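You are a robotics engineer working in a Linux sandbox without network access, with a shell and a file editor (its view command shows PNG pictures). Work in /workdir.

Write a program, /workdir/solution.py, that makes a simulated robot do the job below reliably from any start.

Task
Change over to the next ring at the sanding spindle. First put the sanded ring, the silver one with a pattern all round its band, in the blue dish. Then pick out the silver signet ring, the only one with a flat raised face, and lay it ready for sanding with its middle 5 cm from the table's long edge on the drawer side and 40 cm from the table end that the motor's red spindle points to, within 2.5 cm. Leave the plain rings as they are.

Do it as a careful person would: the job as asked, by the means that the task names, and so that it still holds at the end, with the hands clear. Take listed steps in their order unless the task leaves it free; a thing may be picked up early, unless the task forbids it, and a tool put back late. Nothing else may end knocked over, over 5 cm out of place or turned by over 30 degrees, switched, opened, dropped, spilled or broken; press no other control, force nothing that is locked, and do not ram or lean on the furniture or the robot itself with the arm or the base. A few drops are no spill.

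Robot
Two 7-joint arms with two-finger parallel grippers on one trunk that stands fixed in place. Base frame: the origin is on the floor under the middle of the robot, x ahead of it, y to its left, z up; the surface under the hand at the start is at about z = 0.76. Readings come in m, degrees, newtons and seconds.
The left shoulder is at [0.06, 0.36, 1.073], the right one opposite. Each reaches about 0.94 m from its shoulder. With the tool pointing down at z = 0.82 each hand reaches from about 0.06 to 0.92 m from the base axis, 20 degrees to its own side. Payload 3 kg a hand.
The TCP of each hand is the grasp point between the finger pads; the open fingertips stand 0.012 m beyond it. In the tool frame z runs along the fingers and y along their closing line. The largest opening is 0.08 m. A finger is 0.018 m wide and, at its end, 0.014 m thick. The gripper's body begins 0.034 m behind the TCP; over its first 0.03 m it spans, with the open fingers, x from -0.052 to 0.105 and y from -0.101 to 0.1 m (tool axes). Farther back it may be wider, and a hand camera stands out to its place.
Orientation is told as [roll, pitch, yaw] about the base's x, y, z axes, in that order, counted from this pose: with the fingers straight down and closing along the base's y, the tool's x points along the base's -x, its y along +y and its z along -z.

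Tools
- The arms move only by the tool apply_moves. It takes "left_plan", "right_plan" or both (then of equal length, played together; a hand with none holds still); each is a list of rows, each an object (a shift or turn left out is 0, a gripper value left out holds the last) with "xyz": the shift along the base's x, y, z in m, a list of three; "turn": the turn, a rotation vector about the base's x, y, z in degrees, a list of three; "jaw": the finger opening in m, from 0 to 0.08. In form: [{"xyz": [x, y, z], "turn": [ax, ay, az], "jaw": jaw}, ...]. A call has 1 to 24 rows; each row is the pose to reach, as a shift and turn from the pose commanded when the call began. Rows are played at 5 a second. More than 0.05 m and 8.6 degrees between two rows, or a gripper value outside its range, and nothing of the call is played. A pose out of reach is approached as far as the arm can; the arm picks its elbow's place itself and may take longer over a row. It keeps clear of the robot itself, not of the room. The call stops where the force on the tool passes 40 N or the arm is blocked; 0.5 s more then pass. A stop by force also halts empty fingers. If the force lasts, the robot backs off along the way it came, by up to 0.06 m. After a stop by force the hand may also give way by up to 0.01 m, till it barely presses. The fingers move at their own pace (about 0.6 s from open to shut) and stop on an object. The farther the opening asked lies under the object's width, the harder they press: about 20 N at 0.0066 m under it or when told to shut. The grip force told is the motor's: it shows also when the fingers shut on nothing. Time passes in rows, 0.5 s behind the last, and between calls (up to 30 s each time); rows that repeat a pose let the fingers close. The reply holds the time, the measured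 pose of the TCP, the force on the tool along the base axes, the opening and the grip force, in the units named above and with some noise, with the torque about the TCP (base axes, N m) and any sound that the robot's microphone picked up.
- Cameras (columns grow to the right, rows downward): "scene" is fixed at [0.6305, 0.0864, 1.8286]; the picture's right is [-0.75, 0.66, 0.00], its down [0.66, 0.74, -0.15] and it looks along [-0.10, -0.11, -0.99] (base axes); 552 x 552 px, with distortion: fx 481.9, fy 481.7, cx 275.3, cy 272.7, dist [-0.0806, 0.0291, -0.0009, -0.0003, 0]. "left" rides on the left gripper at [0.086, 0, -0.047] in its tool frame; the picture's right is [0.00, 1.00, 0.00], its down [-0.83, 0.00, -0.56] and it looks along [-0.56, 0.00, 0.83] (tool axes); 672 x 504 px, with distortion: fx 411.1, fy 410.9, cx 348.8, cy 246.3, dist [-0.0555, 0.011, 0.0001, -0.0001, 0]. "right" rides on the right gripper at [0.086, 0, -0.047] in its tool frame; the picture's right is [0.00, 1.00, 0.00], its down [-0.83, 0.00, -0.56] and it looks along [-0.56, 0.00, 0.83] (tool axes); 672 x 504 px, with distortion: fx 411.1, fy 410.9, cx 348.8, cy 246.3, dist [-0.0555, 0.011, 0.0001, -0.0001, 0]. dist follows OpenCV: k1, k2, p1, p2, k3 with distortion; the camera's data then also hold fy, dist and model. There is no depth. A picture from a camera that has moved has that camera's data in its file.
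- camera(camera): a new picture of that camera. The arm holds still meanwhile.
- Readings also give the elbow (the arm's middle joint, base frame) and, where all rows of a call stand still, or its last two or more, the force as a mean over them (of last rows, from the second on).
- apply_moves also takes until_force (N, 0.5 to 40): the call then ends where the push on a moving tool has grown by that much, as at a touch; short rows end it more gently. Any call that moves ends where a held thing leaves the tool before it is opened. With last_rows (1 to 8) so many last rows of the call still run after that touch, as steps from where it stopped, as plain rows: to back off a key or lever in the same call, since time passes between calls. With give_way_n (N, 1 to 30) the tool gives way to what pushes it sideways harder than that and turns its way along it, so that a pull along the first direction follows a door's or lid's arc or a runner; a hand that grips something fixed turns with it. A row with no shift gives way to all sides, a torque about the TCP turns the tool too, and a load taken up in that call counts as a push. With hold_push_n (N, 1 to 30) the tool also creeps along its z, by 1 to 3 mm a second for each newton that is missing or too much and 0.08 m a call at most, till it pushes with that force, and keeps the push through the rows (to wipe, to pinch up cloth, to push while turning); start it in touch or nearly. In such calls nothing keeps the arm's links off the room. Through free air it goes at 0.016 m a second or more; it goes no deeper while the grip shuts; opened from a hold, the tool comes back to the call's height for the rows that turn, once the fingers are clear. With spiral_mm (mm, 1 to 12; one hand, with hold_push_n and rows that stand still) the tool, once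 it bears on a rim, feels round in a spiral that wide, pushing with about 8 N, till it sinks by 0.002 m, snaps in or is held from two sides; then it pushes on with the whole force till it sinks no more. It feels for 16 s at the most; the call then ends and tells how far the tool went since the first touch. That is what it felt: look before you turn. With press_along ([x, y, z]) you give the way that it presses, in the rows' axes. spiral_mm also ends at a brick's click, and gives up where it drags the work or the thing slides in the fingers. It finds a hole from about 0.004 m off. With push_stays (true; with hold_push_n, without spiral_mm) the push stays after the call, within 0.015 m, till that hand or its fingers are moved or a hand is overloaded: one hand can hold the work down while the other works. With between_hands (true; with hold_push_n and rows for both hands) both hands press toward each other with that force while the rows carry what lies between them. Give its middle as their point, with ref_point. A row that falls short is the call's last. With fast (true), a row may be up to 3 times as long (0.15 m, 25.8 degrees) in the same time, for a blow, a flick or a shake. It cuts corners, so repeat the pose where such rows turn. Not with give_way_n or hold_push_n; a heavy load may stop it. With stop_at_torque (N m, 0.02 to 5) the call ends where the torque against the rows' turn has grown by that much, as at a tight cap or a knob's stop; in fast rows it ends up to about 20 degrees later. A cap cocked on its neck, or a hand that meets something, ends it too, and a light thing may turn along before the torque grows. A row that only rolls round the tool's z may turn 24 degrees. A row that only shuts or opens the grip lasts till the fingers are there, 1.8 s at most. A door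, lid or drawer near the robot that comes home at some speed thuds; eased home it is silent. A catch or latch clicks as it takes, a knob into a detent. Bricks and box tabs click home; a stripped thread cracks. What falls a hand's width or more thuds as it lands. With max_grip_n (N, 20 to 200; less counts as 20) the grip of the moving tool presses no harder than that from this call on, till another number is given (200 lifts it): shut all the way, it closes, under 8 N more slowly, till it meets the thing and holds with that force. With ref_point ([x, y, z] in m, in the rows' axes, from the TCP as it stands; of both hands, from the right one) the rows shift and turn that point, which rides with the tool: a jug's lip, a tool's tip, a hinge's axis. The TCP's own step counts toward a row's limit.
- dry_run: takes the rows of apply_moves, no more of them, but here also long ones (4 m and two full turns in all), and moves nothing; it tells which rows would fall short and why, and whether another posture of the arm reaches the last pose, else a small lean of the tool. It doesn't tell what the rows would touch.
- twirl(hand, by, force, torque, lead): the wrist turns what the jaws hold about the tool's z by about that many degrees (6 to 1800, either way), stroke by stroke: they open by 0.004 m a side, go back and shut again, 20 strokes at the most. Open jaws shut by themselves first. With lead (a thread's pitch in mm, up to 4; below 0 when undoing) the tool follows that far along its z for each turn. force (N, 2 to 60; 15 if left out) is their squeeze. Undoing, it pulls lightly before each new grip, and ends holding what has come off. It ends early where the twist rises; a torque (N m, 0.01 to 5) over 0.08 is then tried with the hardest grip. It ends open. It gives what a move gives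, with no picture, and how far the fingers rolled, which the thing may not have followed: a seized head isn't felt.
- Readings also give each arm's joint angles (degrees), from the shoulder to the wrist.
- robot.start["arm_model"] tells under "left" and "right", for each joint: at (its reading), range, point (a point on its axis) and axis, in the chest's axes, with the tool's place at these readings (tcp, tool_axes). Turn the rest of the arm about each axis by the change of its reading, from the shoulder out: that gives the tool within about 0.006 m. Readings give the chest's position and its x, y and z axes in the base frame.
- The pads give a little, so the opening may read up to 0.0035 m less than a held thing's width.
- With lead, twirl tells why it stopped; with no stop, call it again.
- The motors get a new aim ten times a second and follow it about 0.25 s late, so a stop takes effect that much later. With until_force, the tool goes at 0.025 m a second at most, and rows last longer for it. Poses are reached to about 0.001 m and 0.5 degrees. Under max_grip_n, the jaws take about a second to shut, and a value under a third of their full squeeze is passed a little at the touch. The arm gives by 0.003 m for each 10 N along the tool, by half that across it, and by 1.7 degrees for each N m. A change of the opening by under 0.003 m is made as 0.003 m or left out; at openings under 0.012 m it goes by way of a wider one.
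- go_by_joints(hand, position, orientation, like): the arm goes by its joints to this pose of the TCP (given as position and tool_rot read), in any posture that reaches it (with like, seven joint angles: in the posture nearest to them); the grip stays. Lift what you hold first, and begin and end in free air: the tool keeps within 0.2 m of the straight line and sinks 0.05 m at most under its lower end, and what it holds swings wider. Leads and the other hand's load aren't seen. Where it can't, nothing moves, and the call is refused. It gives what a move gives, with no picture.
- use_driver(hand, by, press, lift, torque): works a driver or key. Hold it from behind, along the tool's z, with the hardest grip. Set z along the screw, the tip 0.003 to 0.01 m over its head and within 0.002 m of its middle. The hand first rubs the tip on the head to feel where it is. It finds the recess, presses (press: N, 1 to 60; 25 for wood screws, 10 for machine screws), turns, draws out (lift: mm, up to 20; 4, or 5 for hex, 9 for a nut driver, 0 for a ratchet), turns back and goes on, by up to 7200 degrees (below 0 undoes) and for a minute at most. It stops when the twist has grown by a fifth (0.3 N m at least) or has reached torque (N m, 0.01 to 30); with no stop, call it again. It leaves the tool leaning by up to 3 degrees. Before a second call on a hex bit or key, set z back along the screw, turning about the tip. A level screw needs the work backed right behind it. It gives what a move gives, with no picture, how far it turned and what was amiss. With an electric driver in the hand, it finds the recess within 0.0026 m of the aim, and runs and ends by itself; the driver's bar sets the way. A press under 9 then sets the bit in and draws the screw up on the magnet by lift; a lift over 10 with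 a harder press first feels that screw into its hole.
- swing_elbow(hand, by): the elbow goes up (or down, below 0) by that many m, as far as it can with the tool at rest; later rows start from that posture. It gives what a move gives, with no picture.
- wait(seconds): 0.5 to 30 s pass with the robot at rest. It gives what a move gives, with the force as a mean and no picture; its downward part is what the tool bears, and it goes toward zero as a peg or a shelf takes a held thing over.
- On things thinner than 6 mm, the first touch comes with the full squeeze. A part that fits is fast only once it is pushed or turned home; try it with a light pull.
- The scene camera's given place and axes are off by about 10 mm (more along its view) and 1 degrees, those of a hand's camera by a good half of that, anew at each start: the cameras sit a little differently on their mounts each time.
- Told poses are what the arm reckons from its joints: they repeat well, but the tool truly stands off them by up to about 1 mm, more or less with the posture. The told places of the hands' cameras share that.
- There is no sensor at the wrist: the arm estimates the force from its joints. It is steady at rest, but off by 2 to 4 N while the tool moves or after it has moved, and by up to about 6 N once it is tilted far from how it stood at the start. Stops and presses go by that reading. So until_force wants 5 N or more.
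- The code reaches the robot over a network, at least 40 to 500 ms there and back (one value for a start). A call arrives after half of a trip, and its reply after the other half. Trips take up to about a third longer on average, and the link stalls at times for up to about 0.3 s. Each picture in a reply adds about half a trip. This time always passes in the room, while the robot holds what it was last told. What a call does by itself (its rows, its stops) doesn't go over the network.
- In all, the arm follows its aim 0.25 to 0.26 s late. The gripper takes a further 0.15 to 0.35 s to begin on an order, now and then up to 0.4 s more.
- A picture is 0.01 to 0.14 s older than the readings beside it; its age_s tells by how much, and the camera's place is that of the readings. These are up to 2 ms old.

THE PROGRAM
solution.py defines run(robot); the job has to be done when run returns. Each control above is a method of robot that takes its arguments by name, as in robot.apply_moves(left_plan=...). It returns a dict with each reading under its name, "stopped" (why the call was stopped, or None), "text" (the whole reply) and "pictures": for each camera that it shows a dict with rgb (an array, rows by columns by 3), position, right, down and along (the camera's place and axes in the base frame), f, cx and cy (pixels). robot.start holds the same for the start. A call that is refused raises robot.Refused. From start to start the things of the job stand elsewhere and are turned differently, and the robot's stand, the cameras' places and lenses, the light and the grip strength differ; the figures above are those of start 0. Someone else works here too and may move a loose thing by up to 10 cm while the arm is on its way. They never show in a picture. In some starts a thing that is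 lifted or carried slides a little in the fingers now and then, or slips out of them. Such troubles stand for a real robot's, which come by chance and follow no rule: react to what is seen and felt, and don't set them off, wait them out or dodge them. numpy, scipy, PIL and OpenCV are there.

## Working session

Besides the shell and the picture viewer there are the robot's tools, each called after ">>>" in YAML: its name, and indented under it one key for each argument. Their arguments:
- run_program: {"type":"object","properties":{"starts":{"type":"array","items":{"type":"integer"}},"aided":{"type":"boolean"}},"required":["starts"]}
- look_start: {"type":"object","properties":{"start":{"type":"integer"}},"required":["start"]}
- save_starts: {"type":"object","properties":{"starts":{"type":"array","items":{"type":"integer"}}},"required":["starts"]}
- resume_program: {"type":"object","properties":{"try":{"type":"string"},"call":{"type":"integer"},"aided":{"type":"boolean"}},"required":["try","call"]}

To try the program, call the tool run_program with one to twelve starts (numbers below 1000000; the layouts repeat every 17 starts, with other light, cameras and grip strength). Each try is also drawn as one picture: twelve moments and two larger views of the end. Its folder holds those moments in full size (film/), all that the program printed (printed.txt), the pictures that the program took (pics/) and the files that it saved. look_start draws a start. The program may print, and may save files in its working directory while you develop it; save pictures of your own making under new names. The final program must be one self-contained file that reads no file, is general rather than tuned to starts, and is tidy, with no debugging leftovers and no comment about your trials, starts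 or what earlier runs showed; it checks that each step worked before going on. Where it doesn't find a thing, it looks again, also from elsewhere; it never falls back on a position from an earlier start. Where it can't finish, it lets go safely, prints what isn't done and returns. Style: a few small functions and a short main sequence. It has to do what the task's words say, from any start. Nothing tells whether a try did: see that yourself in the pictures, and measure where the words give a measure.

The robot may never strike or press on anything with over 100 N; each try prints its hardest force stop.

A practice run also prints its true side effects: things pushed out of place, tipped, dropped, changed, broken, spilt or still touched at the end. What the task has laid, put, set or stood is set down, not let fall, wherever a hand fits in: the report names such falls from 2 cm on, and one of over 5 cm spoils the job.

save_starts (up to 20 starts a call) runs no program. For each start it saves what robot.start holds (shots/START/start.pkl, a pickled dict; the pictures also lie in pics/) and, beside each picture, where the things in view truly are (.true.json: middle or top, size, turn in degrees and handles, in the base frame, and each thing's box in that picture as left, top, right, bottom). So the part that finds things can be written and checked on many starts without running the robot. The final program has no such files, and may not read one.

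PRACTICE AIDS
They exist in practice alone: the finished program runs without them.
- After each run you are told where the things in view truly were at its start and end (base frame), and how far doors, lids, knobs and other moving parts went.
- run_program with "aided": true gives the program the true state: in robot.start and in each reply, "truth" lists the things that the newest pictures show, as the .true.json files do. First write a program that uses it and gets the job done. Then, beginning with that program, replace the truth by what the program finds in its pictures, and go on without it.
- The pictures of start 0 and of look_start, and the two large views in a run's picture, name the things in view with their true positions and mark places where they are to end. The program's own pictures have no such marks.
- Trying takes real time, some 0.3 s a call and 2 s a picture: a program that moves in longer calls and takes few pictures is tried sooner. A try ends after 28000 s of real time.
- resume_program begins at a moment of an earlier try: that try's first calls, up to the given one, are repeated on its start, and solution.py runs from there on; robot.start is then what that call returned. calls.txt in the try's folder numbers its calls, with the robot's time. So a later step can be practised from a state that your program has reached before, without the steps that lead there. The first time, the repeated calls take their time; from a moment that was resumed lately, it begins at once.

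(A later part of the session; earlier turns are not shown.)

>>> run_program:
  starts: [7001,7002,7003,7004,7005,7006,7007,7008,7009]

```text
start 7001: the program ran to its end; ended at 157 s after 98 calls; force stops 0; side effects: none; picture: runs/019_start7001/film.png
truly, at the start (base frame, m): large patterned polished silver ring middle [0.47, 0.2, 0.767], turned -90.0 degrees; dish for sanded rings middle [0.698, -0.197, 0.769], turned 165.0 degrees; mid-size cast silver signet ring middle [0.697, -0.001, 0.769], turned -140.0 degrees; newspaper before the tray top [0.39, 0.2, 0.762], turned -90.0 degrees; sanding spindle middle [0.461, 0.368, 0.845], turned to 0.0 degrees (shut 0.0, open 360.0); small narrow plain cast silver ring middle [0.503, 0.196, 0.765], turned -90.0 degrees; mid-size wide plain polished silver ring middle [0.455, 0.157, 0.772], turned -168.0 degrees; brown wire scrap middle [0.543, 0.209, 0.762], turned -90.0 degrees; upper newspaper sheet middle [0.54, 0.268, 0.761], its own corners [[0.343, 0.435, 0.761], [0.352, 0.091, 0.765], [0.737, 0.1, 0.764], [0.728, 0.445, 0.766]], 100% lying open; dust tray middle [0.529, 0.329, 0.783], turned -87.0 degrees; mid-size wide plain polished silver ring middle [0.456, 0.143, 0.766], turned 148.0 degrees; mid-size wide plain cast silver ring middle [0.482, 0.137, 0.765], turned -90.0 degrees; lower newspaper sheet middle [0.542, 0.29, 0.76], its own corners [[0.345, 0.441, 0.76], [0.37, 0.112, 0.76], [0.738, 0.139, 0.761], [0.714, 0.468, 0.761]], 100% lying open; brown wire scrap middle [0.445, 0.307, 0.765], turned -90.0 degrees; kitchen scale middle [0.49, -0.16, 0.769], turned -94.0 degrees; small narrow plain cast silver ring middle [0.402, 0.292, 0.764], turned -90.0 degrees
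truly, at the end (base frame, m): large patterned polished silver ring middle [0.698, -0.196, 0.771], turned -114.0 degrees; dish for sanded rings middle [0.698, -0.197, 0.769], turned 165.0 degrees; mid-size cast silver signet ring middle [0.401, 0.141, 0.765], turned 128.0 degrees; newspaper before the tray top [0.39, 0.2, 0.762], turned -90.0 degrees; mid-size wide plain polished silver ring middle [0.455, 0.158, 0.772], turned -166.0 degrees; mid-size wide plain polished silver ring middle [0.457, 0.145, 0.766], turned 148.0 degrees; mid-size wide plain cast silver ring middle [0.482, 0.137, 0.765], turned -90.0 degrees; paint brush middle [0.465, 0.005, 0.768], turned 6.0 degrees; small narrow plain cast silver ring middle [0.503, 0.196, 0.765], turned -90.0 degrees; small narrow plain cast silver ring middle [0.402, 0.292, 0.764], turned -90.0 degrees; brown wire scrap middle [0.543, 0.209, 0.762], turned -90.0 degrees; brown wire scrap middle [0.445, 0.307, 0.765], turned -90.0 degrees; upper newspaper sheet middle [0.54, 0.268, 0.761], its own corners [[0.343, 0.435, 0.761], [0.352, 0.091, 0.765], [0.737, 0.1, 0.764], [0.728, 0.445, 0.766]], 100% lying open; sanding spindle middle [0.461, 0.368, 0.845], turned to 0.0 degrees (shut 0.0, open 360.0); lower newspaper sheet middle [0.542, 0.29, 0.76], its own corners [[0.345, 0.441, 0.76], [0.37, 0.112, 0.76], [0.738, 0.139, 0.761], [0.714, 0.468, 0.761]], 100% lying open; wire scrap middle [0.45, 0.349, 0.765], turned -90.0 degrees
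truly, parts that move: sanding spindle turns from 0 (shut) to 360 (open) degrees: 0 at the start, 0 to 0 on the way, 0 at the end; kitchen scale tare button slides from 0 (shut) to 2 (open) mm: -0 at the start, -0 to -0 on the way, -0 at the end
Done.

start 7002: the program ran to its end; ended at 168 s after 98 calls; force stops 0; side effects: none; picture: runs/019_start7002/film.png
truly, at the start (base frame, m): large patterned polished silver ring middle [0.524, 0.147, 0.767], turned -162.0 degrees; dish for sanded rings middle [0.677, -0.23, 0.769], turned 48.0 degrees; mid-size cast silver signet ring middle [0.647, -0.051, 0.769], turned -140.0 degrees; newspaper before the tray top [0.34, 0.15, 0.762], turned -90.0 degrees; sanding spindle middle [0.411, 0.318, 0.845], turned to 0.0 degrees (shut 0.0, open 360.0); kitchen scale middle [0.44, -0.21, 0.769], turned -94.0 degrees; dust tray middle [0.479, 0.279, 0.783], turned -87.0 degrees; upper newspaper sheet middle [0.49, 0.218, 0.761], its own corners [[0.293, 0.385, 0.761], [0.302, 0.041, 0.765], [0.687, 0.05, 0.764], [0.678, 0.395, 0.766]], 100% lying open; lower newspaper sheet middle [0.492, 0.24, 0.76], its own corners [[0.295, 0.391, 0.76], [0.32, 0.062, 0.76], [0.688, 0.089, 0.761], [0.664, 0.418, 0.761]], 100% lying open; brown wire scrap middle [0.493, 0.159, 0.762], turned -90.0 degrees; small narrow plain cast silver ring middle [0.453, 0.146, 0.765], turned -90.0 degrees; red polishing mop middle [0.585, 0.144, 0.769], turned -90.0 degrees; wire scrap middle [0.455, 0.328, 0.765], turned -90.0 degrees; large wide plain cast silver ring middle [0.652, -0.083, 0.769], turned -73.0 degrees; mid-size wide plain polished silver ring middle [0.405, 0.109, 0.772], turned -167.0 degrees; kitchen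 scale tare button middle [0.35, -0.259, 0.779], slid to -0.0 (shut 0.0, open 0.002)
truly, at the end (base frame, m): large patterned polished silver ring middle [0.677, -0.228, 0.771], turned 63.0 degrees; dish for sanded rings middle [0.677, -0.23, 0.769], turned 48.0 degrees; mid-size cast silver signet ring middle [0.35, 0.091, 0.765], turned 130.0 degrees; newspaper before the tray top [0.34, 0.15, 0.762], turned -90.0 degrees; mid-size wide plain polished silver ring middle [0.405, 0.109, 0.772], turned -166.0 degrees; mid-size wide plain polished silver ring middle [0.406, 0.097, 0.766], turned 147.0 degrees; mid-size wide plain cast silver ring middle [0.432, 0.087, 0.765], turned -90.0 degrees; paint brush middle [0.415, -0.045, 0.768], turned 6.0 degrees; small narrow plain cast silver ring middle [0.453, 0.146, 0.765], turned -90.0 degrees; small narrow plain cast silver ring middle [0.352, 0.242, 0.764], turned -90.0 degrees; brown wire scrap middle [0.493, 0.159, 0.762], turned -90.0 degrees; upper newspaper sheet middle [0.49, 0.218, 0.761], its own corners [[0.293, 0.385, 0.761], [0.302, 0.041, 0.765], [0.687, 0.05, 0.764], [0.678, 0.395, 0.766]], 100% lying open; sanding spindle middle [0.411, 0.318, 0.845], turned to 0.0 degrees (shut 0.0, open 360.0); lower newspaper sheet middle [0.492, 0.24, 0.76], its own corners [[0.295, 0.391, 0.76], [0.319, 0.062, 0.76], [0.688, 0.089, 0.761], [0.664, 0.418, 0.761]], 100% lying open; dust tray middle [0.479, 0.279, 0.783], turned -87.0 degrees; red polishing mop middle [0.585, 0.144, 0.769], turned -90.0 degrees
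truly, parts that move: sanding spindle turns from 0 (shut) to 360 (open) degrees: 0 at the start, 0 to 0 on the way, 0 at the end; kitchen scale tare button slides from 0 (shut) to 2 (open) mm: -0 at the start, -0 to -0 on the way, -0 at the end
Done.

start 7003: the program ran to its end; ended at 156 s after 99 calls; force stops 0; side effects: none; picture: runs/019_start7003/film.png
truly, at the start (base frame, m): large patterned polished silver ring middle [0.47, 0.1, 0.767], turned -90.0 degrees; dish for sanded rings middle [0.735, -0.251, 0.769], turned -170.0 degrees; mid-size cast silver signet ring middle [0.697, -0.101, 0.769], turned -140.0 degrees; newspaper before the tray top [0.39, 0.1, 0.762], turned -90.0 degrees; sanding spindle middle [0.461, 0.268, 0.845], turned to 0.0 degrees (shut 0.0, open 360.0); dust tray middle [0.529, 0.229, 0.783], turned -87.0 degrees; lower newspaper sheet middle [0.542, 0.19, 0.76], its own corners [[0.345, 0.341, 0.76], [0.369, 0.012, 0.76], [0.738, 0.039, 0.761], [0.714, 0.368, 0.761]], 100% lying open; upper newspaper sheet middle [0.54, 0.168, 0.761], its own corners [[0.343, 0.335, 0.761], [0.352, -0.009, 0.765], [0.737, 0.0, 0.764], [0.728, 0.345, 0.766]], 100% lying open; red polishing mop middle [0.635, 0.094, 0.769], turned -90.0 degrees; brown wire scrap middle [0.543, 0.109, 0.762], turned -90.0 degrees; small narrow plain cast silver ring middle [0.503, 0.096, 0.765], turned -90.0 degrees; kitchen scale middle [0.49, -0.26, 0.769], turned -94.0 degrees; small narrow plain cast silver ring middle [0.402, 0.192, 0.764], turned -90.0 degrees; mid-size wide plain polished silver ring middle [0.455, 0.057, 0.772], turned -168.0 degrees; mid-size wide plain cast silver ring middle [0.482, 0.037, 0.765],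 turned -90.0 degrees; large wide plain cast silver ring middle [0.702, -0.133, 0.769], turned -73.0 degrees
truly, at the end (base frame, m): large patterned polished silver ring middle [0.736, -0.253, 0.771], turned 144.0 degrees; dish for sanded rings middle [0.735, -0.251, 0.769], turned -170.0 degrees; mid-size cast silver signet ring middle [0.399, 0.041, 0.765], turned -154.0 degrees; newspaper before the tray top [0.39, 0.1, 0.762], turned -90.0 degrees; mid-size wide plain polished silver ring middle [0.455, 0.058, 0.772], turned -166.0 degrees; mid-size wide plain polished silver ring middle [0.457, 0.045, 0.766], turned 147.0 degrees; mid-size wide plain cast silver ring middle [0.482, 0.037, 0.765], turned -90.0 degrees; small narrow plain cast silver ring middle [0.503, 0.096, 0.765], turned -90.0 degrees; paint brush middle [0.465, -0.095, 0.768], turned 6.0 degrees; small narrow plain cast silver ring middle [0.402, 0.192, 0.764], turned -90.0 degrees; brown wire scrap middle [0.543, 0.109, 0.762], turned -90.0 degrees; upper newspaper sheet middle [0.54, 0.168, 0.761], its own corners [[0.343, 0.335, 0.761], [0.352, -0.009, 0.766], [0.737, 0.0, 0.764], [0.728, 0.345, 0.766]], 100% lying open; sanding spindle middle [0.461, 0.268, 0.845], turned to 0.0 degrees (shut 0.0, open 360.0); lower newspaper sheet middle [0.542, 0.19, 0.76], its own corners [[0.345, 0.341, 0.76], [0.369, 0.012, 0.76], [0.738, 0.039, 0.761], [0.714, 0.368, 0.761]], 100% lying open; wire scrap middle [0.45, 0.249, 0.765], turned -90.0 degrees; dust tray middle [0.529, 0.229, 0.783], turned -87.0 degrees
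truly, parts that move: sanding spindle turns from 0 (shut) to 360 (open) degrees: 0 at the start, 0 to 0 on the way, 0 at the end; kitchen scale tare button slides from 0 (shut) to 2 (open) mm: -0 at the start, -0 to -0 on the way, -0 at the end
Done.

start 7004: the program ran to its end; ended at 156 s after 103 calls; force stops 0; side effects: none; picture: runs/019_start7004/film.png
truly, at the start (base frame, m): large patterned polished silver ring middle [0.502, 0.209, 0.767], turned 131.0 degrees; dish for sanded rings middle [0.819, -0.163, 0.769], turned -35.0 degrees; mid-size cast silver signet ring middle [0.747, -0.001, 0.769], turned -140.0 degrees; newspaper before the tray top [0.44, 0.2, 0.762], turned -90.0 degrees; sanding spindle middle [0.511, 0.368, 0.845], turned to 0.0 degrees (shut 0.0, open 360.0); kitchen scale tare button middle [0.45, -0.209, 0.779], slid to -0.0 (shut 0.0, open 0.002); kitchen scale middle [0.54, -0.16, 0.769], turned -94.0 degrees; dust tray middle [0.579, 0.329, 0.783], turned -87.0 degrees; wire scrap middle [0.555, 0.378, 0.765], turned -90.0 degrees; lower newspaper sheet middle [0.592, 0.29, 0.76], its own corners [[0.395, 0.441, 0.76], [0.42, 0.112, 0.76], [0.788, 0.139, 0.761], [0.764, 0.468, 0.761]], 100% lying open; upper newspaper sheet middle [0.59, 0.268, 0.761], its own corners [[0.393, 0.435, 0.761], [0.402, 0.091, 0.765], [0.787, 0.1, 0.764], [0.778, 0.445, 0.766]], 100% lying open; wire scrap middle [0.5, 0.348, 0.765], turned -90.0 degrees; brown wire scrap middle [0.495, 0.307, 0.765], turned -90.0 degrees; wire scrap middle [0.498, 0.385, 0.765], turned -90.0 degrees; brown wire scrap middle [0.593, 0.209, 0.762], turned -90.0 degrees; small narrow plain cast silver ring middle [0.553, 0.196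, 0.765], turned -90.0 degrees
truly, at the end (base frame, m): large patterned polished silver ring middle [0.821, -0.161, 0.771], turned 63.0 degrees; dish for sanded rings middle [0.819, -0.163, 0.769], turned -35.0 degrees; mid-size cast silver signet ring middle [0.451, 0.142, 0.765], turned 100.0 degrees; newspaper before the tray top [0.44, 0.2, 0.762], turned -90.0 degrees; mid-size wide plain polished silver ring middle [0.505, 0.159, 0.772], turned -166.0 degrees; mid-size wide plain polished silver ring middle [0.506, 0.146, 0.766], turned 147.0 degrees; mid-size wide plain cast silver ring middle [0.532, 0.137, 0.765], turned -90.0 degrees; small narrow plain cast silver ring middle [0.553, 0.196, 0.765], turned -90.0 degrees; paint brush middle [0.515, 0.005, 0.768], turned 6.0 degrees; small narrow plain cast silver ring middle [0.452, 0.292, 0.764], turned -90.0 degrees; brown wire scrap middle [0.593, 0.209, 0.762], turned -90.0 degrees; brown wire scrap middle [0.495, 0.307, 0.765], turned -90.0 degrees; upper newspaper sheet middle [0.59, 0.268, 0.761], its own corners [[0.393, 0.435, 0.761], [0.402, 0.091, 0.765], [0.787, 0.1, 0.764], [0.778, 0.445, 0.766]], 100% lying open; sanding spindle middle [0.511, 0.368, 0.845], turned to 0.0 degrees (shut 0.0, open 360.0); lower newspaper sheet middle [0.592, 0.29, 0.76], its own corners [[0.395, 0.441, 0.76], [0.42, 0.112, 0.76], [0.788, 0.139, 0.761], [0.764, 0.468, 0.761]], 100% lying open; wire scrap middle [0.5, 0.349, 0.765], turned -90.0 degrees
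truly, parts that move: sanding spindle turns from 0 (shut) to 360 (open) degrees: 0 at the start, 0 to 0 on the way, 0 at the end; kitchen scale tare button slides from 0 (shut) to 2 (open) mm: -0 at the start, -0 to -0 on the way, -0 at the end; lock bolt slides from 0 (shut) to 14 (open) mm: -0 at the start, -0 to -0 on the way, -0 at the end
Done.

start 7005: the program ran to its end; ended at 148 s after 98 calls; force stops 0; side effects: none; picture: runs/019_start7005/film.png
truly, at the start (base frame, m): large patterned polished silver ring middle [0.406, 0.153, 0.767], turned 5.0 degrees; dish for sanded rings middle [0.68, -0.268, 0.769], turned -174.0 degrees; mid-size cast silver signet ring middle [0.647, -0.051, 0.769], turned -140.0 degrees; newspaper before the tray top [0.34, 0.15, 0.762], turned -90.0 degrees; brown wire scrap middle [0.493, 0.159, 0.762], turned -90.0 degrees; small narrow plain cast silver ring middle [0.453, 0.146, 0.765], turned -90.0 degrees; mid-size wide plain polished silver ring middle [0.405, 0.109, 0.772], turned -167.0 degrees; red polishing mop middle [0.585, 0.144, 0.769], turned -90.0 degrees; mid-size wide plain cast silver ring middle [0.432, 0.087, 0.765], turned -90.0 degrees; upper newspaper sheet middle [0.49, 0.218, 0.761], its own corners [[0.293, 0.385, 0.761], [0.302, 0.041, 0.765], [0.687, 0.05, 0.764], [0.678, 0.395, 0.766]], 100% lying open; sanding spindle middle [0.411, 0.318, 0.845], turned to 0.0 degrees (shut 0.0, open 360.0); mid-size wide plain polished silver ring middle [0.406, 0.097, 0.766], turned 147.0 degrees; lower newspaper sheet middle [0.492, 0.24, 0.76], its own corners [[0.295, 0.391, 0.76], [0.319, 0.062, 0.76], [0.688, 0.089, 0.761], [0.664, 0.419, 0.761]], 100% lying open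; dust tray middle [0.479, 0.279, 0.783], turned -87.0 degrees; kitchen scale middle [0.44, -0.21, 0.769], turned -94.0 degrees; wire scrap middle [0.455, 0.328, 0.765], turned -90.0 degrees
truly, at the end (base frame, m): large patterned polished silver ring middle [0.68, -0.266, 0.771], turned -44.0 degrees; dish for sanded rings middle [0.68, -0.268, 0.769], turned -174.0 degrees; mid-size cast silver signet ring middle [0.351, 0.091, 0.765], turned 124.0 degrees; newspaper before the tray top [0.34, 0.15, 0.762], turned -90.0 degrees; mid-size wide plain polished silver ring middle [0.405, 0.109, 0.772], turned -167.0 degrees; mid-size wide plain polished silver ring middle [0.406, 0.097, 0.766], turned 147.0 degrees; mid-size wide plain cast silver ring middle [0.432, 0.087, 0.765], turned -90.0 degrees; small narrow plain cast silver ring middle [0.453, 0.146, 0.765], turned -90.0 degrees; paint brush middle [0.415, -0.045, 0.768], turned 6.0 degrees; small narrow plain cast silver ring middle [0.352, 0.242, 0.764], turned -90.0 degrees; brown wire scrap middle [0.493, 0.159, 0.762], turned -90.0 degrees; upper newspaper sheet middle [0.49, 0.218, 0.761], its own corners [[0.293, 0.386, 0.761], [0.302, 0.041, 0.765], [0.687, 0.05, 0.764], [0.678, 0.395, 0.766]], 100% lying open; sanding spindle middle [0.411, 0.318, 0.845], turned to 0.0 degrees (shut 0.0, open 360.0); lower newspaper sheet middle [0.492, 0.24, 0.76], its own corners [[0.295, 0.391, 0.76], [0.319, 0.062, 0.76], [0.688, 0.089, 0.761], [0.664, 0.418, 0.761]], 100% lying open; wire scrap middle [0.4, 0.298, 0.765], turned -90.0 degrees; dust tray middle [0.479, 0.279, 0.783], turned -87.0 degrees
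truly, parts that move: sanding spindle turns from 0 (shut) to 360 (open) degrees: 0 at the start, 0 to 0 on the way, 0 at the end; kitchen scale tare button slides from 0 (shut) to 2 (open) mm: -0 at the start, -0 to -0 on the way, -0 at the end
Done.

start 7006: the program ran to its end; ended at 186 s after 97 calls; force stops 0; side effects: none; picture: runs/019_start7006/film.png
truly, at the start (base frame, m): large patterned polished silver ring middle [0.47, 0.1, 0.767], turned -90.0 degrees; dish for sanded rings middle [0.75, -0.256, 0.769], turned -77.0 degrees; mid-size cast silver signet ring middle [0.697, -0.101, 0.769], turned -140.0 degrees; newspaper before the tray top [0.39, 0.1, 0.762], turned -90.0 degrees; sanding spindle middle [0.461, 0.268, 0.845], turned to 0.0 degrees (shut 0.0, open 360.0); dust tray middle [0.529, 0.229, 0.783], turned -87.0 degrees; lower newspaper sheet middle [0.542, 0.19, 0.76], its own corners [[0.345, 0.341, 0.76], [0.369, 0.012, 0.76], [0.738, 0.039, 0.761], [0.714, 0.368, 0.761]], 100% lying open; upper newspaper sheet middle [0.54, 0.168, 0.761], its own corners [[0.343, 0.335, 0.761], [0.352, -0.009, 0.765], [0.737, 0.0, 0.764], [0.728, 0.345, 0.766]], 100% lying open; red polishing mop middle [0.635, 0.094, 0.769], turned -90.0 degrees; kitchen scale middle [0.49, -0.26, 0.769], turned -94.0 degrees; brown wire scrap middle [0.543, 0.109, 0.762], turned -90.0 degrees; small narrow plain cast silver ring middle [0.503, 0.096, 0.765], turned -90.0 degrees; small narrow plain cast silver ring middle [0.402, 0.192, 0.764], turned -90.0 degrees; mid-size wide plain polished silver ring middle [0.455, 0.057, 0.772], turned -168.0 degrees; mid-size wide plain cast silver ring middle [0.482, 0.037, 0.765], turned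 -90.0 degrees; mid-size wide plain polished silver ring middle [0.456, 0.043, 0.766], turned 148.0 degrees
truly, at the end (base frame, m): large patterned polished silver ring middle [0.751, -0.255, 0.771], turned -119.0 degrees; dish for sanded rings middle [0.75, -0.256, 0.769], turned -77.0 degrees; mid-size cast silver signet ring middle [0.401, 0.04, 0.765], turned 155.0 degrees; newspaper before the tray top [0.39, 0.1, 0.762], turned -90.0 degrees; mid-size wide plain polished silver ring middle [0.455, 0.059, 0.772], turned -166.0 degrees; mid-size wide plain polished silver ring middle [0.456, 0.046, 0.766], turned 147.0 degrees; mid-size wide plain cast silver ring middle [0.482, 0.037, 0.765], turned -90.0 degrees; paint brush middle [0.465, -0.095, 0.768], turned 6.0 degrees; small narrow plain cast silver ring middle [0.503, 0.096, 0.765], turned -90.0 degrees; small narrow plain cast silver ring middle [0.402, 0.192, 0.764], turned -90.0 degrees; brown wire scrap middle [0.543, 0.109, 0.762], turned -90.0 degrees; upper newspaper sheet middle [0.54, 0.168, 0.761], its own corners [[0.343, 0.335, 0.761], [0.352, -0.009, 0.765], [0.737, 0.0, 0.764], [0.728, 0.345, 0.766]], 100% lying open; sanding spindle middle [0.461, 0.268, 0.845], turned to 0.0 degrees (shut 0.0, open 360.0); lower newspaper sheet middle [0.542, 0.19, 0.76], its own corners [[0.345, 0.341, 0.76], [0.369, 0.012, 0.76], [0.738, 0.039, 0.761], [0.714, 0.368, 0.761]], 100% lying open; dust tray middle [0.529, 0.229, 0.783], turned -87.0 degrees; red polishing mop middle [0.635, 0.094, 0.769], turned -90.0 degrees
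truly, parts that move: sanding spindle turns from 0 (shut) to 360 (open) degrees: 0 at the start, 0 to 0 on the way, 0 at the end; kitchen scale tare button slides from 0 (shut) to 2 (open) mm: -0 at the start, -0 to -0 on the way, -0 at the end
Done.

start 7007: the program ran to its end; ended at 157 s after 102 calls; force stops 0; side effects: none; picture: runs/019_start7007/film.png
truly, at the start (base frame, m): large patterned polished silver ring middle [0.449, 0.163, 0.767], turned -71.0 degrees; dish for sanded rings middle [0.744, -0.238, 0.769], turned -5.0 degrees; mid-size cast silver signet ring middle [0.697, -0.051, 0.769], turned -140.0 degrees; newspaper before the tray top [0.39, 0.15, 0.762], turned -90.0 degrees; kitchen scale middle [0.49, -0.21, 0.769], turned -94.0 degrees; sanding spindle middle [0.461, 0.318, 0.845], turned to 0.0 degrees (shut 0.0, open 360.0); kitchen scale tare button middle [0.4, -0.259, 0.779], slid to -0.0 (shut 0.0, open 0.002); dust tray middle [0.529, 0.279, 0.783], turned -87.0 degrees; wire scrap middle [0.505, 0.328, 0.765], turned -90.0 degrees; lower newspaper sheet middle [0.542, 0.24, 0.76], its own corners [[0.345, 0.391, 0.76], [0.369, 0.062, 0.76], [0.738, 0.089, 0.761], [0.714, 0.419, 0.761]], 100% lying open; upper newspaper sheet middle [0.54, 0.218, 0.761], its own corners [[0.343, 0.385, 0.761], [0.352, 0.041, 0.765], [0.737, 0.05, 0.764], [0.728, 0.395, 0.766]], 100% lying open; brown wire scrap middle [0.543, 0.159, 0.762], turned -90.0 degrees; red polishing mop middle [0.635, 0.144, 0.769], turned -90.0 degrees; small narrow plain cast silver ring middle [0.503, 0.146, 0.765], turned -90.0 degrees; paint brush middle [0.465, -0.045, 0.768], turned 6.0 degrees; small narrow plain cast silver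 ring middle [0.402, 0.242, 0.764], turned -90.0 degrees
truly, at the end (base frame, m): large patterned polished silver ring middle [0.746, -0.236, 0.771], turned -134.0 degrees; dish for sanded rings middle [0.744, -0.238, 0.769], turned -5.0 degrees; mid-size cast silver signet ring middle [0.399, 0.09, 0.765], turned -156.0 degrees; newspaper before the tray top [0.39, 0.15, 0.762], turned -90.0 degrees; mid-size wide plain polished silver ring middle [0.455, 0.109, 0.772], turned -167.0 degrees; mid-size wide plain polished silver ring middle [0.456, 0.097, 0.766], turned 147.0 degrees; mid-size wide plain cast silver ring middle [0.482, 0.087, 0.765], turned -90.0 degrees; small narrow plain cast silver ring middle [0.503, 0.146, 0.765], turned -90.0 degrees; paint brush middle [0.465, -0.045, 0.768], turned 6.0 degrees; small narrow plain cast silver ring middle [0.402, 0.242, 0.764], turned -90.0 degrees; brown wire scrap middle [0.543, 0.159, 0.762], turned -90.0 degrees; brown wire scrap middle [0.445, 0.257, 0.765], turned -90.0 degrees; upper newspaper sheet middle [0.54, 0.218, 0.761], its own corners [[0.343, 0.385, 0.761], [0.352, 0.041, 0.766], [0.737, 0.05, 0.764], [0.728, 0.395, 0.766]], 100% lying open; sanding spindle middle [0.461, 0.318, 0.845], turned to 0.0 degrees (shut 0.0, open 360.0); lower newspaper sheet middle [0.542, 0.24, 0.76], its own corners [[0.345, 0.391, 0.76], [0.369, 0.062, 0.76], [0.738, 0.089, 0.761], [0.714, 0.419, 0.761]], 100% lying open; wire scrap middle [0.45, 0.299, 0.765], turned -90.0 degrees
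truly, parts that move: sanding spindle turns from 0 (shut) to 360 (open) degrees: 0 at the start, 0 to 0 on the way, 0 at the end; kitchen scale tare button slides from 0 (shut) to 2 (open) mm: -0 at the start, -0 to -0 on the way, -0 at the end
Done.

start 7008: the program ran to its end; ended at 176 s after 96 calls; force stops 0; side effects: none; picture: runs/019_start7008/film.png
truly, at the start (base frame, m): large patterned polished silver ring middle [0.47, 0.1, 0.767], turned -90.0 degrees; dish for sanded rings middle [0.737, -0.253, 0.769], turned 151.0 degrees; mid-size cast silver signet ring middle [0.697, -0.101, 0.769], turned -140.0 degrees; newspaper before the tray top [0.39, 0.1, 0.762], turned -90.0 degrees; sanding spindle middle [0.461, 0.268, 0.845], turned to 0.0 degrees (shut 0.0, open 360.0); kitchen scale middle [0.49, -0.26, 0.769], turned -94.0 degrees; dust tray middle [0.529, 0.229, 0.783], turned -87.0 degrees; upper newspaper sheet middle [0.54, 0.168, 0.761], its own corners [[0.343, 0.335, 0.761], [0.352, -0.009, 0.765], [0.737, 0.0, 0.764], [0.728, 0.345, 0.766]], 100% lying open; small narrow plain cast silver ring middle [0.503, 0.096, 0.765], turned -90.0 degrees; brown wire scrap middle [0.543, 0.109, 0.762], turned -90.0 degrees; lower newspaper sheet middle [0.542, 0.19, 0.76], its own corners [[0.345, 0.341, 0.76], [0.369, 0.012, 0.76], [0.738, 0.039, 0.761], [0.714, 0.368, 0.761]], 100% lying open; mid-size wide plain polished silver ring middle [0.455, 0.057, 0.772], turned -168.0 degrees; brown wire scrap middle [0.445, 0.207, 0.765], turned -90.0 degrees; red polishing mop middle [0.635, 0.094, 0.769], turned -90.0 degrees; mid-size wide plain cast silver ring middle [0.482, 0.037, 0.765], turned -90.0 degrees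; mid-size wide plain polished silver ring middle [0.456, 0.043, 0.766], turned 148.0 degrees
truly, at the end (base frame, m): large patterned polished silver ring middle [0.739, -0.252, 0.771], turned -120.0 degrees; dish for sanded rings middle [0.737, -0.253, 0.769], turned 151.0 degrees; mid-size cast silver signet ring middle [0.4, 0.04, 0.765], turned 160.0 degrees; newspaper before the tray top [0.39, 0.1, 0.762], turned -90.0 degrees; mid-size wide plain polished silver ring middle [0.455, 0.058, 0.772], turned -166.0 degrees; mid-size wide plain polished silver ring middle [0.457, 0.045, 0.766], turned 147.0 degrees; mid-size wide plain cast silver ring middle [0.482, 0.037, 0.765], turned -90.0 degrees; paint brush middle [0.465, -0.095, 0.768], turned 6.0 degrees; small narrow plain cast silver ring middle [0.503, 0.096, 0.765], turned -90.0 degrees; small narrow plain cast silver ring middle [0.402, 0.192, 0.764], turned -90.0 degrees; brown wire scrap middle [0.543, 0.109, 0.762], turned -90.0 degrees; brown wire scrap middle [0.445, 0.207, 0.765], turned -90.0 degrees; upper newspaper sheet middle [0.54, 0.168, 0.761], its own corners [[0.343, 0.335, 0.761], [0.352, -0.009, 0.765], [0.737, 0.0, 0.764], [0.728, 0.345, 0.766]], 100% lying open; sanding spindle middle [0.461, 0.268, 0.845], turned to 0.0 degrees (shut 0.0, open 360.0); lower newspaper sheet middle [0.542, 0.19, 0.76], its own corners [[0.345, 0.341, 0.76], [0.369, 0.012, 0.76], [0.738, 0.039, 0.761], [0.714, 0.368, 0.761]], 100% lying open; wire scrap middle [0.45, 0.249, 0.765], turned -90.0 degrees
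truly, parts that move: sanding spindle turns from 0 (shut) to 360 (open) degrees: 0 at the start, 0 to 0 on the way, 0 at the end; kitchen scale tare button slides from 0 (shut) to 2 (open) mm: -0 at the start, -0 to -0 on the way, -0 at the end
Done.

start 7009: the program ran to its end; ended at 173 s after 96 calls; force stops 0; side effects: none; picture: runs/019_start7009/film.png
truly, at the start (base frame, m): large patterned polished silver ring middle [0.524, 0.134, 0.767], turned 5.0 degrees; dish for sanded rings middle [0.716, -0.237, 0.769], turned 178.0 degrees; mid-size cast silver signet ring middle [0.647, -0.051, 0.769], turned -140.0 degrees; newspaper before the tray top [0.34, 0.15, 0.762], turned -90.0 degrees; kitchen scale middle [0.44, -0.21, 0.769], turned -94.0 degrees; red polishing mop middle [0.585, 0.144, 0.769], turned -90.0 degrees; sanding spindle middle [0.411, 0.318, 0.845], turned to 0.0 degrees (shut 0.0, open 360.0); dust tray middle [0.479, 0.279, 0.783], turned -87.0 degrees; lower newspaper sheet middle [0.492, 0.24, 0.76], its own corners [[0.295, 0.391, 0.76], [0.32, 0.062, 0.76], [0.688, 0.089, 0.761], [0.664, 0.418, 0.761]], 100% lying open; upper newspaper sheet middle [0.49, 0.218, 0.761], its own corners [[0.293, 0.385, 0.761], [0.302, 0.041, 0.765], [0.687, 0.05, 0.764], [0.678, 0.395, 0.766]], 100% lying open; paint brush middle [0.415, -0.045, 0.768], turned 6.0 degrees; large wide plain cast silver ring middle [0.652, -0.083, 0.769], turned -73.0 degrees; small narrow plain cast silver ring middle [0.453, 0.146, 0.765], turned -90.0 degrees; wire scrap middle [0.455, 0.328, 0.765], turned -90.0 degrees; small narrow plain cast silver ring middle [0.646, -0.018, 0.768], turned 153.0 degrees; casting dish middle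 [0.665, -0.05, 0.769], turned -86.0 degrees
truly, at the end (base frame, m): large patterned polished silver ring middle [0.715, -0.235, 0.771], turned -141.0 degrees; dish for sanded rings middle [0.716, -0.237, 0.769], turned 178.0 degrees; mid-size cast silver signet ring middle [0.351, 0.091, 0.765], turned 127.0 degrees; newspaper before the tray top [0.34, 0.15, 0.762], turned -90.0 degrees; mid-size wide plain polished silver ring middle [0.405, 0.109, 0.772], turned -167.0 degrees; mid-size wide plain polished silver ring middle [0.406, 0.097, 0.766], turned 147.0 degrees; mid-size wide plain cast silver ring middle [0.432, 0.087, 0.765], turned -90.0 degrees; paint brush middle [0.415, -0.045, 0.768], turned 6.0 degrees; small narrow plain cast silver ring middle [0.453, 0.146, 0.765], turned -90.0 degrees; small narrow plain cast silver ring middle [0.352, 0.242, 0.764], turned -90.0 degrees; brown wire scrap middle [0.493, 0.159, 0.762], turned -90.0 degrees; upper newspaper sheet middle [0.49, 0.218, 0.761], its own corners [[0.293, 0.385, 0.761], [0.302, 0.041, 0.765], [0.687, 0.05, 0.764], [0.678, 0.395, 0.766]], 100% lying open; sanding spindle middle [0.411, 0.318, 0.845], turned to 0.0 degrees (shut 0.0, open 360.0); lower newspaper sheet middle [0.492, 0.24, 0.76], its own corners [[0.295, 0.391, 0.76], [0.32, 0.062, 0.76], [0.688, 0.089, 0.761], [0.664, 0.418, 0.761]], 100% lying open; wire scrap middle [0.4, 0.299, 0.765], turned -90.0 degrees; dust tray middle [0.479, 0.279, 0.783], turned -87.0 degrees
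truly, parts that move: sanding spindle turns from 0 (shut) to 360 (open) degrees: 0 at the start, 0 to 0 on the way, 0 at the end; kitchen scale tare button slides from 0 (shut) to 2 (open) mm: -0 at the start, -0 to -0 on the way, -0 at the end
Done.
```

```bash
cd /workdir && md5sum solution.py && wc -l solution.py && ls
```

```text
d6f8fca12a04be0211677bd3c61e3f17  solution.py
739 solution.py
audit.py
core.py
dbg.py
devload.py
dv.py
fault.py
final_v1.py
final_v2.py
g.txt
lib0.py
main.py
main_bak1.py
main_bak2.py
motion_dev.py
mounts.pkl
pics
rings.py
runs
s.txt
shots
solution.py
stale.py
start0
stereo.py
sumry.sh
t_303.py
t_cal.py
t_dish.py
t_edge.py
t_ov.py
t_ov2.py
t_ring.py
t_scan.py
t_scan2.py
t_st.py
t_tum.py
t_tum2.py
viz
```

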